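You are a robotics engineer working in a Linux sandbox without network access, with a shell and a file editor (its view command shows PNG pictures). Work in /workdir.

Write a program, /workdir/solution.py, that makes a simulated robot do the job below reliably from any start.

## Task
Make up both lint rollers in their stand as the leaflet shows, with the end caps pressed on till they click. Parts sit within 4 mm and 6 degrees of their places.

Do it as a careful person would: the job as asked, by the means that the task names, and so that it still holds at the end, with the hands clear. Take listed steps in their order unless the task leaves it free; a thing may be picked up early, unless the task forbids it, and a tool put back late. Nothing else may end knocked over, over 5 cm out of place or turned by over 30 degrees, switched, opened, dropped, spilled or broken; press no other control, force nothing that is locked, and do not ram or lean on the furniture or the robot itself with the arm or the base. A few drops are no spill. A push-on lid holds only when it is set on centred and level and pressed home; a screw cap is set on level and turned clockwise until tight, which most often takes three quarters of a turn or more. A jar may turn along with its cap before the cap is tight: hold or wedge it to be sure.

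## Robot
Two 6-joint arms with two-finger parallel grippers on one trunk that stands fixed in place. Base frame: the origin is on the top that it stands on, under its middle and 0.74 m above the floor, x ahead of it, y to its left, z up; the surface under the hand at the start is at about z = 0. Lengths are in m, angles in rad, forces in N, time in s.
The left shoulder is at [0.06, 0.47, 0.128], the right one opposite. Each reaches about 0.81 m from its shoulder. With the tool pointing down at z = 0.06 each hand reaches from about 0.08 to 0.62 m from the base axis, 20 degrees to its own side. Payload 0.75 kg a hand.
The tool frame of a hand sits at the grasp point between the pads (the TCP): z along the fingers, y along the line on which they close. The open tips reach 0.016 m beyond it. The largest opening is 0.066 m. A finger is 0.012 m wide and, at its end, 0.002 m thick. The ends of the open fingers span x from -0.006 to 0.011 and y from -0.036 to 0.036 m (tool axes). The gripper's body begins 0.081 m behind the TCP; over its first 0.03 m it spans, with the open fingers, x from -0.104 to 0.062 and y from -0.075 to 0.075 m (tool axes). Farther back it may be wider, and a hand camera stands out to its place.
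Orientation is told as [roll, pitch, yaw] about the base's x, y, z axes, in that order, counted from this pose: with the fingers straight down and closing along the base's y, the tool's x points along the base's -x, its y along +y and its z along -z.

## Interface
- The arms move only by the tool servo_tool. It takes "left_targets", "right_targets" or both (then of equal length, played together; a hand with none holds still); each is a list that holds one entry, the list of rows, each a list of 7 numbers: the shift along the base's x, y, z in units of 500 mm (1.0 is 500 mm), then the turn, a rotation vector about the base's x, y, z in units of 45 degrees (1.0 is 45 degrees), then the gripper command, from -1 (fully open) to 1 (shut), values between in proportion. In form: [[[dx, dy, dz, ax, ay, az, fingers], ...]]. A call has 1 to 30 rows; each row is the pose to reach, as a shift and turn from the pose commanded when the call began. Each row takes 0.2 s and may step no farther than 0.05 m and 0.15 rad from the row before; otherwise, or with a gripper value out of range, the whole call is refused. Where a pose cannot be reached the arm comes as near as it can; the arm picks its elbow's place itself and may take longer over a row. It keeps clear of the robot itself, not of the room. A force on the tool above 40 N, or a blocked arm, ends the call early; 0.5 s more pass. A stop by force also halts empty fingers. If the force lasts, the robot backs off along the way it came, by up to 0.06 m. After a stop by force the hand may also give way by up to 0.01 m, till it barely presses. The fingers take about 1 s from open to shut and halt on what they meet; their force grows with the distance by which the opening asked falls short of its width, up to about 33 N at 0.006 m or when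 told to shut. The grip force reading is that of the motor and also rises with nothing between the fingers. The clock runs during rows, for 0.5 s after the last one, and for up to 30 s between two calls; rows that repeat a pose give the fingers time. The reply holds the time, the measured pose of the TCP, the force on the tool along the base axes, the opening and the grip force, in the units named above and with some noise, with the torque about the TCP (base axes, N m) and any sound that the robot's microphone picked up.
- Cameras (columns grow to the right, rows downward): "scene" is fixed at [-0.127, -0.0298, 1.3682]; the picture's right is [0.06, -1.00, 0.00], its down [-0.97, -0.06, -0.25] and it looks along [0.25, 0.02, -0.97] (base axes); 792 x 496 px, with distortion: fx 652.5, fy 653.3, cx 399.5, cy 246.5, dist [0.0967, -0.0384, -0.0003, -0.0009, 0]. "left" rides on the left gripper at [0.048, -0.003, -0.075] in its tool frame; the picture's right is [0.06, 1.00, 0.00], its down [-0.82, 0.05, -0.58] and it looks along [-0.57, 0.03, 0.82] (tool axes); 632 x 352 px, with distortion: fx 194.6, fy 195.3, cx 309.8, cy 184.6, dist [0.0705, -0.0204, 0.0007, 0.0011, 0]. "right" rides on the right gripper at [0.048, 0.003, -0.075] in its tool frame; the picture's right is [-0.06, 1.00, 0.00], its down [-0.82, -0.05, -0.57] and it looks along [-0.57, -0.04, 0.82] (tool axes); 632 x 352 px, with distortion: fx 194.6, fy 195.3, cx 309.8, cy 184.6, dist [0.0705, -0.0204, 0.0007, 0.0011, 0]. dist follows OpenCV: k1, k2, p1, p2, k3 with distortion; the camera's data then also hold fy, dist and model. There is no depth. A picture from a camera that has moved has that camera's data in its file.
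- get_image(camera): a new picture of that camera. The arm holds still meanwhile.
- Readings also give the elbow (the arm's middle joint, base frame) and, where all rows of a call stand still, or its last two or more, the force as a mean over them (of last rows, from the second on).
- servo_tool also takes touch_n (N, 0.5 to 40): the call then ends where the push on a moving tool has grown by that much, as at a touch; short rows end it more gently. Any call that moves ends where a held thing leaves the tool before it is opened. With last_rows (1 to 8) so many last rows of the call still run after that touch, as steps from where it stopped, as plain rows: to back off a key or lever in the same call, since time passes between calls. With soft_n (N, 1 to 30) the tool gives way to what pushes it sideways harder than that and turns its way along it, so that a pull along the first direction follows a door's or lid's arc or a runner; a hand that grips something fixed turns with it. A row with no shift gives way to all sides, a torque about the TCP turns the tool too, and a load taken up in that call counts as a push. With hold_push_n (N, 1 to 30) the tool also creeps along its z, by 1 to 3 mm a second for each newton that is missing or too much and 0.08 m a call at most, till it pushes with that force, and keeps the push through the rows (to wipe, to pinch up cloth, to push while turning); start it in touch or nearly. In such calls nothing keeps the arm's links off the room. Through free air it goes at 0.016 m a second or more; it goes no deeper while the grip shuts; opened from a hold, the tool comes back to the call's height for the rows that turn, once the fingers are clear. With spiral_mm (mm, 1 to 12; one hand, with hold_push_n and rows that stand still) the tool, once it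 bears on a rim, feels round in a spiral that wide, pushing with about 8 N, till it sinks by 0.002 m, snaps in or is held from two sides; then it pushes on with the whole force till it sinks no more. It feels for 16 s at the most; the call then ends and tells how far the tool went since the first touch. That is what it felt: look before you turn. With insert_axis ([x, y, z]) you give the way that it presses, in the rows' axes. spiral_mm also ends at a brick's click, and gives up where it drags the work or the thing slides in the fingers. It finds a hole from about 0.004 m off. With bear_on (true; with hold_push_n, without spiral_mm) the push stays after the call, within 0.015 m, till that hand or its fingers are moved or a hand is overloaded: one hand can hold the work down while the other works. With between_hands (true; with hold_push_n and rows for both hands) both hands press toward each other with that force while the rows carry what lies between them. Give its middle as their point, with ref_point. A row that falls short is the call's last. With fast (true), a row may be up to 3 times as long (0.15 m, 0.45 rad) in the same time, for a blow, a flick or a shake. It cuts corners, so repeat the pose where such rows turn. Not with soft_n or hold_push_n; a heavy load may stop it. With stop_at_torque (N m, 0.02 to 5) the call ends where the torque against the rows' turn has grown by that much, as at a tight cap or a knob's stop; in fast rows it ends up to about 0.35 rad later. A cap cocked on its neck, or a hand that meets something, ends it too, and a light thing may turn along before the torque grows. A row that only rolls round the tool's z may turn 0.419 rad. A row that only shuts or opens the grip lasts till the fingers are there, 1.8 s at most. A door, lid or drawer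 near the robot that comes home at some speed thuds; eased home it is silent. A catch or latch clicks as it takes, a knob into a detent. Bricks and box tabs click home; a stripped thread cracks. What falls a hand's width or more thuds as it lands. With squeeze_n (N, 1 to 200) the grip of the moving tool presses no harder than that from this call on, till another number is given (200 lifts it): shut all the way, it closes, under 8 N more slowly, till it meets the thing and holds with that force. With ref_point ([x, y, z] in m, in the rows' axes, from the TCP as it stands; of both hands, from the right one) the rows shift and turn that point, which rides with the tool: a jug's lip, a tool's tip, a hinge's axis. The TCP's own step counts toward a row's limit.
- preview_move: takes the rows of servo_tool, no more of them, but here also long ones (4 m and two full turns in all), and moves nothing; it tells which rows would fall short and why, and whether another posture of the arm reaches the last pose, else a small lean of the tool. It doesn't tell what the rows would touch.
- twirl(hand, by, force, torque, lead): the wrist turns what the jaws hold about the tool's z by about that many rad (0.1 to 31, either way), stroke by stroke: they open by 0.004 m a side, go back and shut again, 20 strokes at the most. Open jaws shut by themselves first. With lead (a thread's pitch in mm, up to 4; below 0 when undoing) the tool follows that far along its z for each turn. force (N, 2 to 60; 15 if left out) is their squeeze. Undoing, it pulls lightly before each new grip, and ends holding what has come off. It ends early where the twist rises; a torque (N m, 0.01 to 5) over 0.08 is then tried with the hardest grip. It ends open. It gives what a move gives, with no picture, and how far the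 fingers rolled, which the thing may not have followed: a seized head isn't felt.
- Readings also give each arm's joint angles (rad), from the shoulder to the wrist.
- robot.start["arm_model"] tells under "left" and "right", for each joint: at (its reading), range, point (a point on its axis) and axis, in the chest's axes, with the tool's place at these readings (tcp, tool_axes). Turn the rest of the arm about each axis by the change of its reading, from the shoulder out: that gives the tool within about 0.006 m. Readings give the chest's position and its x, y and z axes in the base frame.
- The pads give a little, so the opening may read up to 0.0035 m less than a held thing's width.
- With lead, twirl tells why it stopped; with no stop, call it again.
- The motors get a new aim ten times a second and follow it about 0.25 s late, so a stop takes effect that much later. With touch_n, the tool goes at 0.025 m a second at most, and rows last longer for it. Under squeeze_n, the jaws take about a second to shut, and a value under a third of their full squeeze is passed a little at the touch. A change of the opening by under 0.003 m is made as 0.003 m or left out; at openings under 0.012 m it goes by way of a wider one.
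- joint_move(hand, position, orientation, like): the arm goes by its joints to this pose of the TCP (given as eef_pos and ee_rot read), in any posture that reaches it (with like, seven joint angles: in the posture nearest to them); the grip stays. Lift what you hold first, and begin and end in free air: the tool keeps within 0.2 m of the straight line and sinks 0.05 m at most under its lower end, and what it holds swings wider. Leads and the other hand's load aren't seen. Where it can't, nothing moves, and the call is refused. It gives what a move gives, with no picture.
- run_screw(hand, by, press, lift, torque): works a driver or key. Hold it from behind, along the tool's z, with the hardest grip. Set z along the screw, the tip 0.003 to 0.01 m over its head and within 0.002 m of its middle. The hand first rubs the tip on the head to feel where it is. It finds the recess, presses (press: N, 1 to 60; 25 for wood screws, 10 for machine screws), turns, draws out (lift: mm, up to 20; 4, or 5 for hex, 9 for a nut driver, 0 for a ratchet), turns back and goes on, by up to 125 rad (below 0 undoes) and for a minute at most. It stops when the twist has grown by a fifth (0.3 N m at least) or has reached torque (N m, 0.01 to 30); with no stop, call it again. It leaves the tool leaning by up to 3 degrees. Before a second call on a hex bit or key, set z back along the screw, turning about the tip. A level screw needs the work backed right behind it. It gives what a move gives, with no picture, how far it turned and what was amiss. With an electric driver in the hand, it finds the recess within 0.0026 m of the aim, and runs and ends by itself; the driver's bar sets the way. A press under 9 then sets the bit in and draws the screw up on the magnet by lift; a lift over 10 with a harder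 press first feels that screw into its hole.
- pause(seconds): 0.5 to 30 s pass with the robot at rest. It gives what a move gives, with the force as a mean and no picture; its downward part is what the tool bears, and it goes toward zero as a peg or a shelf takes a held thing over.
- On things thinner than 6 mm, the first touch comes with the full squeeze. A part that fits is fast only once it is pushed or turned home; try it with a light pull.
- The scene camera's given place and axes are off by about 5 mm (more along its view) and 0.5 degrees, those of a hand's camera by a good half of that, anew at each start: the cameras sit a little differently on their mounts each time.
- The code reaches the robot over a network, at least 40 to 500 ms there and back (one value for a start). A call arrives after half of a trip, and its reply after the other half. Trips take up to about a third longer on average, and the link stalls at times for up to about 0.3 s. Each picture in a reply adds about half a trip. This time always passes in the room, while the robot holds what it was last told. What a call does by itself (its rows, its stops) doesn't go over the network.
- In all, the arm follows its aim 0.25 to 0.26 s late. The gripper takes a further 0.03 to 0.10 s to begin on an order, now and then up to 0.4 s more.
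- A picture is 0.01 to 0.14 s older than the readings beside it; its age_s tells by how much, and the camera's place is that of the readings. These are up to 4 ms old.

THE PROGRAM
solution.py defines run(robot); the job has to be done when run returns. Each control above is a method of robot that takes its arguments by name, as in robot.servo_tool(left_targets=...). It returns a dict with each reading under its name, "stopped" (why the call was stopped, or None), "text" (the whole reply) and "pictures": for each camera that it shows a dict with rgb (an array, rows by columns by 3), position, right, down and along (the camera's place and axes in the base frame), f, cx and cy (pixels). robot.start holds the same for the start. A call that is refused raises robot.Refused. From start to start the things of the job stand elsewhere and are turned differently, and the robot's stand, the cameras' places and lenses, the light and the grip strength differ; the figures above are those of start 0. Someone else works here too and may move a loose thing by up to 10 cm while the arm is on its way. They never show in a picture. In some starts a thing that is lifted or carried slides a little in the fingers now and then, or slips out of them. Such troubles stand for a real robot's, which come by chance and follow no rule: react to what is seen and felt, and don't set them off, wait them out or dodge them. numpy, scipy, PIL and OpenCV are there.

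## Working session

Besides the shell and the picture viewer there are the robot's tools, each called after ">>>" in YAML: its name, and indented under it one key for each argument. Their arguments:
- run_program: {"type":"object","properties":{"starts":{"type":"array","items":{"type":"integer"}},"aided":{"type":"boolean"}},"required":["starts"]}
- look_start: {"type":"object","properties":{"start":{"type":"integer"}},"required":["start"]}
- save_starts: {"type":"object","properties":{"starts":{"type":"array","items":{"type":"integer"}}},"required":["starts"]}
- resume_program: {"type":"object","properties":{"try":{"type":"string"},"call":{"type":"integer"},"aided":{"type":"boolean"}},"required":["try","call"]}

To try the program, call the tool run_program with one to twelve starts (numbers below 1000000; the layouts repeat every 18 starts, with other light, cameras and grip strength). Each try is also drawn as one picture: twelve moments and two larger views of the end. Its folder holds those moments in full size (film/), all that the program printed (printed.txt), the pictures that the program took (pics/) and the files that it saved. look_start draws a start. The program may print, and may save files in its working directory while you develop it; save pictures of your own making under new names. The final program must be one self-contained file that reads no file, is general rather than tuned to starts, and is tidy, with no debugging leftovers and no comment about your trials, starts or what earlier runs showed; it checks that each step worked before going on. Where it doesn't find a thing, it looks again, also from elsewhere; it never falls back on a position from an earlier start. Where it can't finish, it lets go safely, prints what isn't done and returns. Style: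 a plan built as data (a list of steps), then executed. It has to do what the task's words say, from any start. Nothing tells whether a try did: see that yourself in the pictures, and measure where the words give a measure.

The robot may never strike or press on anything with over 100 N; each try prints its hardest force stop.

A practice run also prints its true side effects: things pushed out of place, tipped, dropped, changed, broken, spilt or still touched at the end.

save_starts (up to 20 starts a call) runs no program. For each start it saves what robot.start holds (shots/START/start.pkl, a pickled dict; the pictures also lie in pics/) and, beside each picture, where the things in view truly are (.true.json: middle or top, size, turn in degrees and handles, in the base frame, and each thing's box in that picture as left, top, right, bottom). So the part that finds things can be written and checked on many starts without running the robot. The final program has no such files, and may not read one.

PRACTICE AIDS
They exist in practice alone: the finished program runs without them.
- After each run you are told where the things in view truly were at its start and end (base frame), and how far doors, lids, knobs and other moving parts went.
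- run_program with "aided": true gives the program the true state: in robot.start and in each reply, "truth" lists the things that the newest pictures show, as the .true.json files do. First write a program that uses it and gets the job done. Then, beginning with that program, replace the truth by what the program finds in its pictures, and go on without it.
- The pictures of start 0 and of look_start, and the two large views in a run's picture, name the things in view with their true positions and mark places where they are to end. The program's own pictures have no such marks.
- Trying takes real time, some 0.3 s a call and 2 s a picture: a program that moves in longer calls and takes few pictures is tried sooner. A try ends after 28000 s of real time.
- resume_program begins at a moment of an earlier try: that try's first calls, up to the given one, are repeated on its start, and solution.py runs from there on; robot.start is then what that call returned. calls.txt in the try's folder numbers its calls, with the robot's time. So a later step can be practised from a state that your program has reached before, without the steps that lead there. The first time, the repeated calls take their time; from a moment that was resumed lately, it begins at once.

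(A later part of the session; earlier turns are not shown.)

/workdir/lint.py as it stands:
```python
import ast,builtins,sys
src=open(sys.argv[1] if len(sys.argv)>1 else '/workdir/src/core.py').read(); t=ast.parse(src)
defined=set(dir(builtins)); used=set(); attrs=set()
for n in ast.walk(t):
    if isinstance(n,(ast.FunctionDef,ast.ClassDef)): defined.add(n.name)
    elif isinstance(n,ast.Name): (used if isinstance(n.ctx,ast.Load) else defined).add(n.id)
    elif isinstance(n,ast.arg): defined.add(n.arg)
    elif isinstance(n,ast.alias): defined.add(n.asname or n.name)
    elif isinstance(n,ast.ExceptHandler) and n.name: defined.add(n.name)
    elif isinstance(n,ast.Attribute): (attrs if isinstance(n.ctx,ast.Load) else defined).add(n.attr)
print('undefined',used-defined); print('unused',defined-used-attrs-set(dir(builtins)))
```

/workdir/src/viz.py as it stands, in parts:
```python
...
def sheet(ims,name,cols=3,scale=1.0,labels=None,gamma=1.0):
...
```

>>> save_starts:
  starts: [1060,1061,1062,1063,1064,1065,1066,1067,1068,1069,1070,1071,1072,1073,1074,1075,1076,1077,1078,1079]

```text
shots/1060: start.pkl, pics/000_scene.true.json, pics/000_right.true.json, pics/000_left.true.json
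shots/1061: start.pkl, pics/000_scene.true.json, pics/000_right.true.json, pics/000_left.true.json
shots/1062: start.pkl, pics/000_scene.true.json, pics/000_right.true.json, pics/000_left.true.json
shots/1063: start.pkl, pics/000_scene.true.json, pics/000_right.true.json, pics/000_left.true.json
shots/1064: start.pkl, pics/000_scene.true.json, pics/000_right.true.json, pics/000_left.true.json
shots/1065: start.pkl, pics/000_scene.true.json, pics/000_right.true.json, pics/000_left.true.json
shots/1066: start.pkl, pics/000_scene.true.json, pics/000_right.true.json, pics/000_left.true.json
shots/1067: start.pkl, pics/000_scene.true.json, pics/000_right.true.json, pics/000_left.true.json
shots/1068: start.pkl, pics/000_scene.true.json, pics/000_right.true.json, pics/000_left.true.json
shots/1069: start.pkl, pics/000_scene.true.json, pics/000_right.true.json, pics/000_left.true.json
shots/1070: start.pkl, pics/000_scene.true.json, pics/000_right.true.json, pics/000_left.true.json
shots/1071: start.pkl, pics/000_scene.true.json, pics/000_right.true.json, pics/000_left.true.json
shots/1072: start.pkl, pics/000_scene.true.json, pics/000_right.true.json, pics/000_left.true.json
shots/1073: start.pkl, pics/000_scene.true.json, pics/000_right.true.json, pics/000_left.true.json
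shots/1074: start.pkl, pics/000_scene.true.json, pics/000_right.true.json, pics/000_left.true.json
shots/1075: start.pkl, pics/000_scene.true.json, pics/000_right.true.json, pics/000_left.true.json
shots/1076: start.pkl, pics/000_scene.true.json, pics/000_right.true.json, pics/000_left.true.json
shots/1077: start.pkl, pics/000_scene.true.json, pics/000_right.true.json, pics/000_left.true.json
shots/1078: start.pkl, pics/000_scene.true.json, pics/000_right.true.json, pics/000_left.true.json
shots/1079: start.pkl, pics/000_scene.true.json, pics/000_right.true.json, pics/000_left.true.json
```

```bash
cd /workdir && cmp solution.py final_v4.py && echo same && cat > t104.py <<'E'
import cv2, numpy as np, glob
seen={}
for f in glob.glob('shots/*/pics/000_*.png')+glob.glob('runs/*/pics/000_*.png'):
    st=int(f.split('/')[1].split('start')[-1]); c=f.split('_')[-1][:-4]
    if (st,c) not in seen and c in('left','right','scene'):
        i=cv2.imread(f); seen[st,c]=(round(float((i.max(-1)>250).mean()),3),int(i.mean()))
print(len({s for s,c in seen}),'starts')
for k,v in sorted(seen.items(),key=lambda kv:kv[1],reverse=True)[:12]: print(k,'layout',k[0]%18,v)
E
python t104.py; for s in 257 261; do echo $s; grep -n pause runs/038_start$s/calls.txt; ls runs/038_start$s/pics | grep png | awk -F_ '$1>390' | sed 's/.png//;s/_scene/s/;s/_left/l/;s/_right/r/' | tr '\n' ' '; echo; done
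```

```text
same
237 starts
(256, 'left') layout 4 (0.626, 196)
(140, 'scene') layout 14 (0.4, 186)
(137, 'right') layout 11 (0.138, 126)
(260, 'left') layout 8 (0.107, 116)
(100, 'left') layout 10 (0.095, 115)
(1054, 'left') layout 10 (0.091, 104)
(130, 'left') layout 4 (0.051, 101)
(1074, 'left') layout 12 (0.034, 110)
(25, 'left') layout 7 (0.032, 95)
(1075, 'right') layout 13 (0.028, 104)
(115, 'right') layout 7 (0.028, 83)
(1072, 'right') layout 10 (0.024, 100)
257
402:402 513.1 s pause
443:443 559.5 s pause
392r 393l 397r 398l 399s 404s 406r 408r 417s 422s 424l 425r 426s 428s 429l 430r 437l 440l 442l 448l 450l 453l 454r 455s 459s 463s 465l 466r 467s 469s 470l 471r 478r 482s 484s 486r 488r 497s 501s 503l 504r 505s 512l 513r 515l 516r 523l 524r 532l 533r 535l 536r 539l 540r 
261
415:415 494.8 s pause
395s 397l 399l 409s 413s 415r 416l 417s 420r 421l 423r 424l 428r 429l 430s 438s 440r 442r 445s 446l 447r 454l 457l 459l 464l 466l 469l 471r 475r 478r 482r 485r 489r 490s 491s 496s 498r 500r 511s 516s 518l 519r 520s 528l 529r 535l 536r 544l 545r 547l 548r 556l 557r 563l 564r 574l 575r 577l 578r 581l 582r 
```

```bash
cd /workdir && cat > t105.py <<'E'
import sys; sys.path.insert(0,'src')
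import cv2, numpy as np, viz
r='runs/038_start257/pics/'
names='399_scene 408_right 422_scene 424_left 425_right 426_scene 465_left 466_right 478_right 488_right 504_right 539_left'.split()
ims=[cv2.imread(r+n+'.png')[:,:,::-1] for n in names]
ims=[cv2.resize(i,(632,396)) if 'scene' in n else i[::-1,::-1] for i,n in zip(ims,names)]
r='runs/038_start261/pics/'
more='438_scene 442_right 500_right'.split()
ims+=[cv2.resize(cv2.imread(r+n+'.png')[:,:,::-1],(632,396)) if 'scene' in n else cv2.imread(r+n+'.png')[::-1,::-1,::-1] for n in more]
viz.sheet(ims,'a',3,.78,['257 '+n for n in names]+['261 '+n for n in more],gamma=.75)
E
python t105.py
```

```text
(no output)
```

View /workdir/pics/a.png

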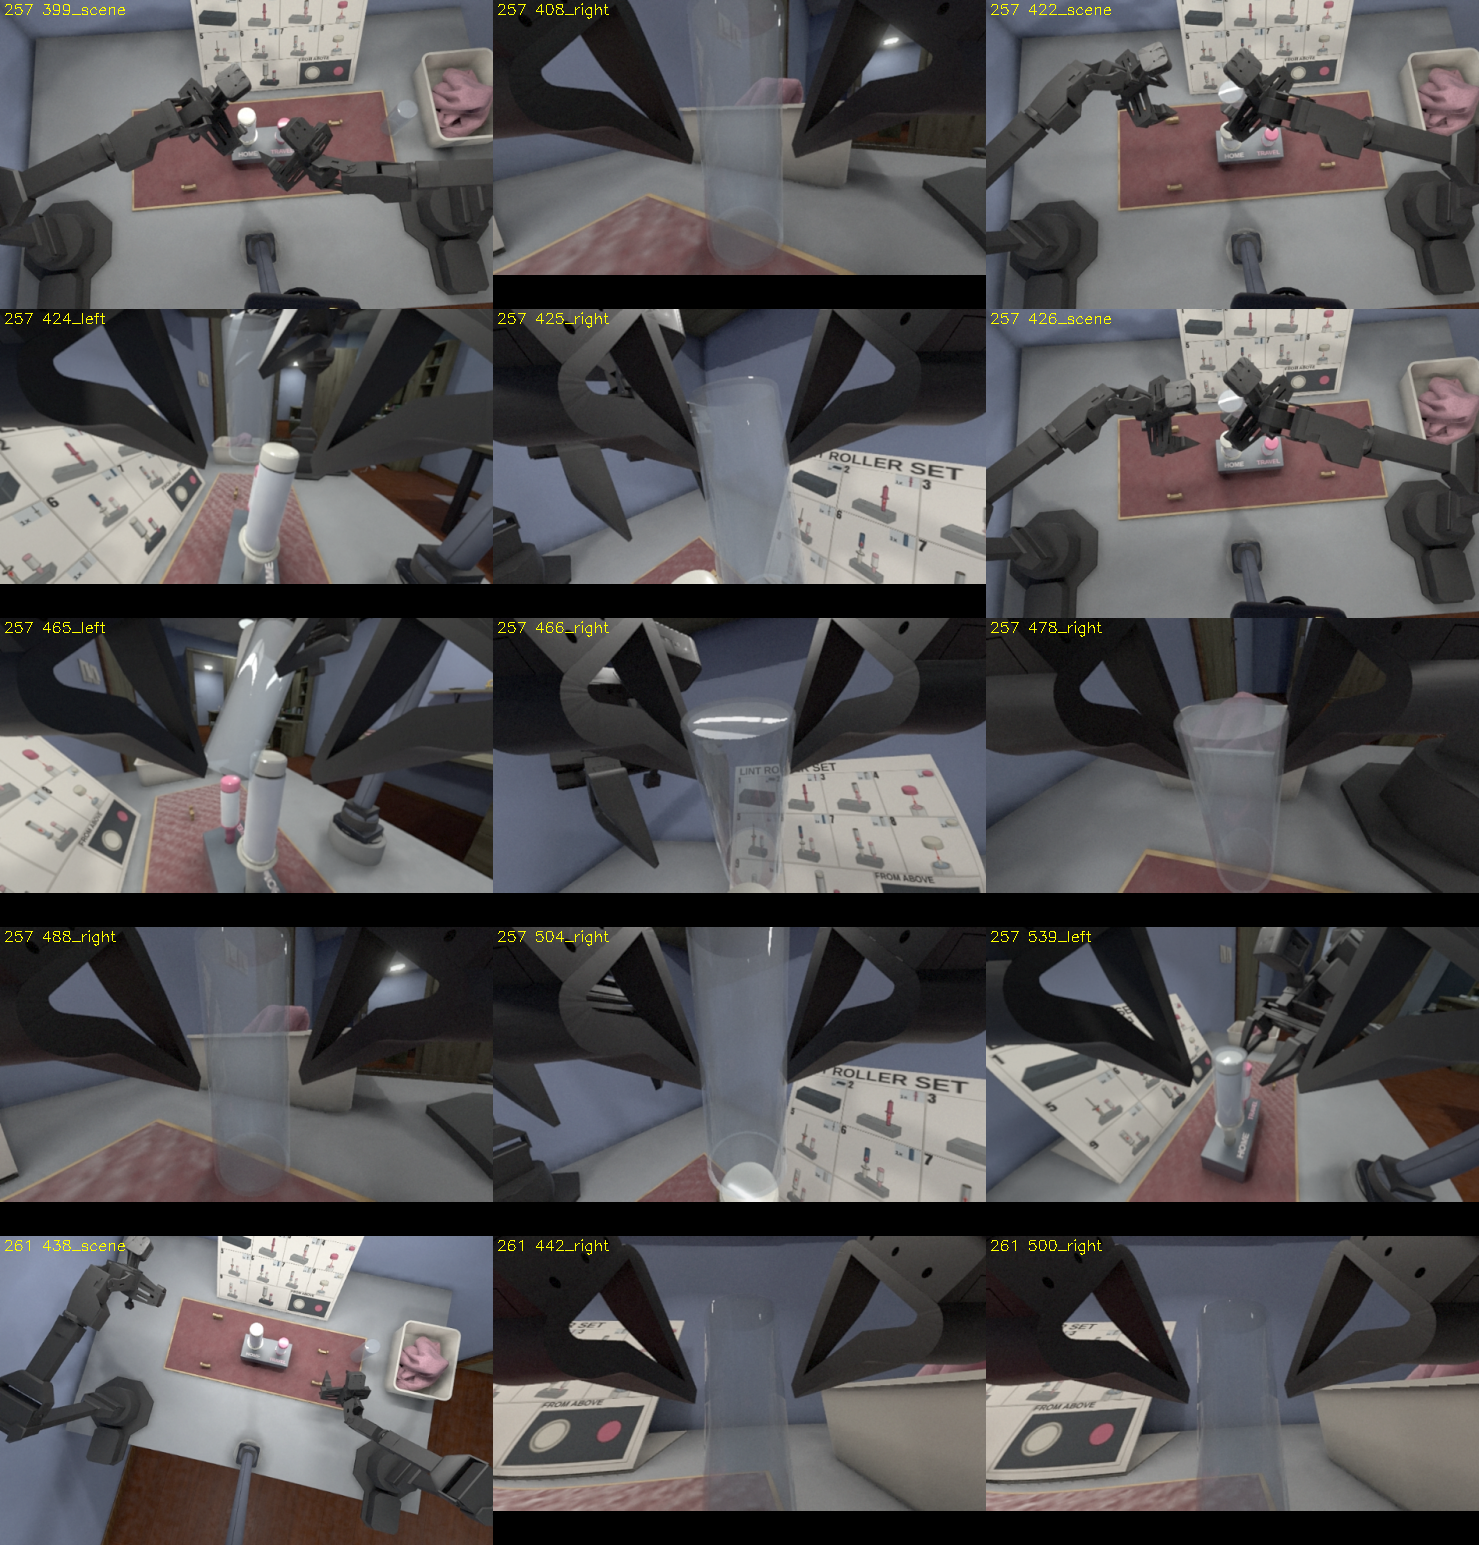

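```bash
cd /workdir && cmp solution.py runs/038_start263/solution.py && cmp solution.py runs/037_start246/solution.py && echo "identical to the tested file" && python lint.py; grep -n -i -E "open\(|imread|imwrite|pickle|truth|# dev|note\(|snap\(|start [0-9]|trial|debug" solution.py; grep -n -E "^(import|from) " solution.py; head -14 solution.py; for d in runs/03[78]_*; do echo "${d: -3}: $(tail -1 $d/printed.txt | cut -c1-26)"; done | paste - - -
```

```text
identical to the tested file
undefined set()
unused {'hue', 'coarse', 'run', '_'}
8:from collections import namedtuple
9:from contextlib import suppress
10:from copy import copy
11:from itertools import product
12:from operator import itemgetter
14:import cv2
15:import numpy as np
16:from scipy import ndimage
17:from scipy.sparse.csgraph import dijkstra
18:from scipy.spatial.distance import cdist
19:from scipy.spatial.transform import Rotation
"""Makes up two lint rollers in their stand, in the order of the leaflet.

Things are found by their colours and placed by fitting their edges to the pictures. For each step of PLAN one hand
takes the part and brings it over its place, while the other hand's camera watches from the side. The two views guide
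the part on and show whether it sits; a cap also has to be heard to click.
"""

from collections import namedtuple
from contextlib import suppress
from copy import copy
from itertools import product
from operator import itemgetter

import cv2
246: Both rollers are made up.	247: Both rollers are made up.	248: Both rollers are made up.
249: Both rollers are made up.	250: Both rollers are made up.	251: Both rollers are made up.
252: Both rollers are made up.	253: Both rollers are made up.	254: Both rollers are made up.
255: Both rollers are made up.	256: Stopped, as the board, the	257: Both rollers are made up.
258: Both rollers are made up.	259: Both rollers are made up.	260: Both rollers are made up.
261: Both rollers are made up.	262: Both rollers are made up.	263: Both rollers are made up.
```

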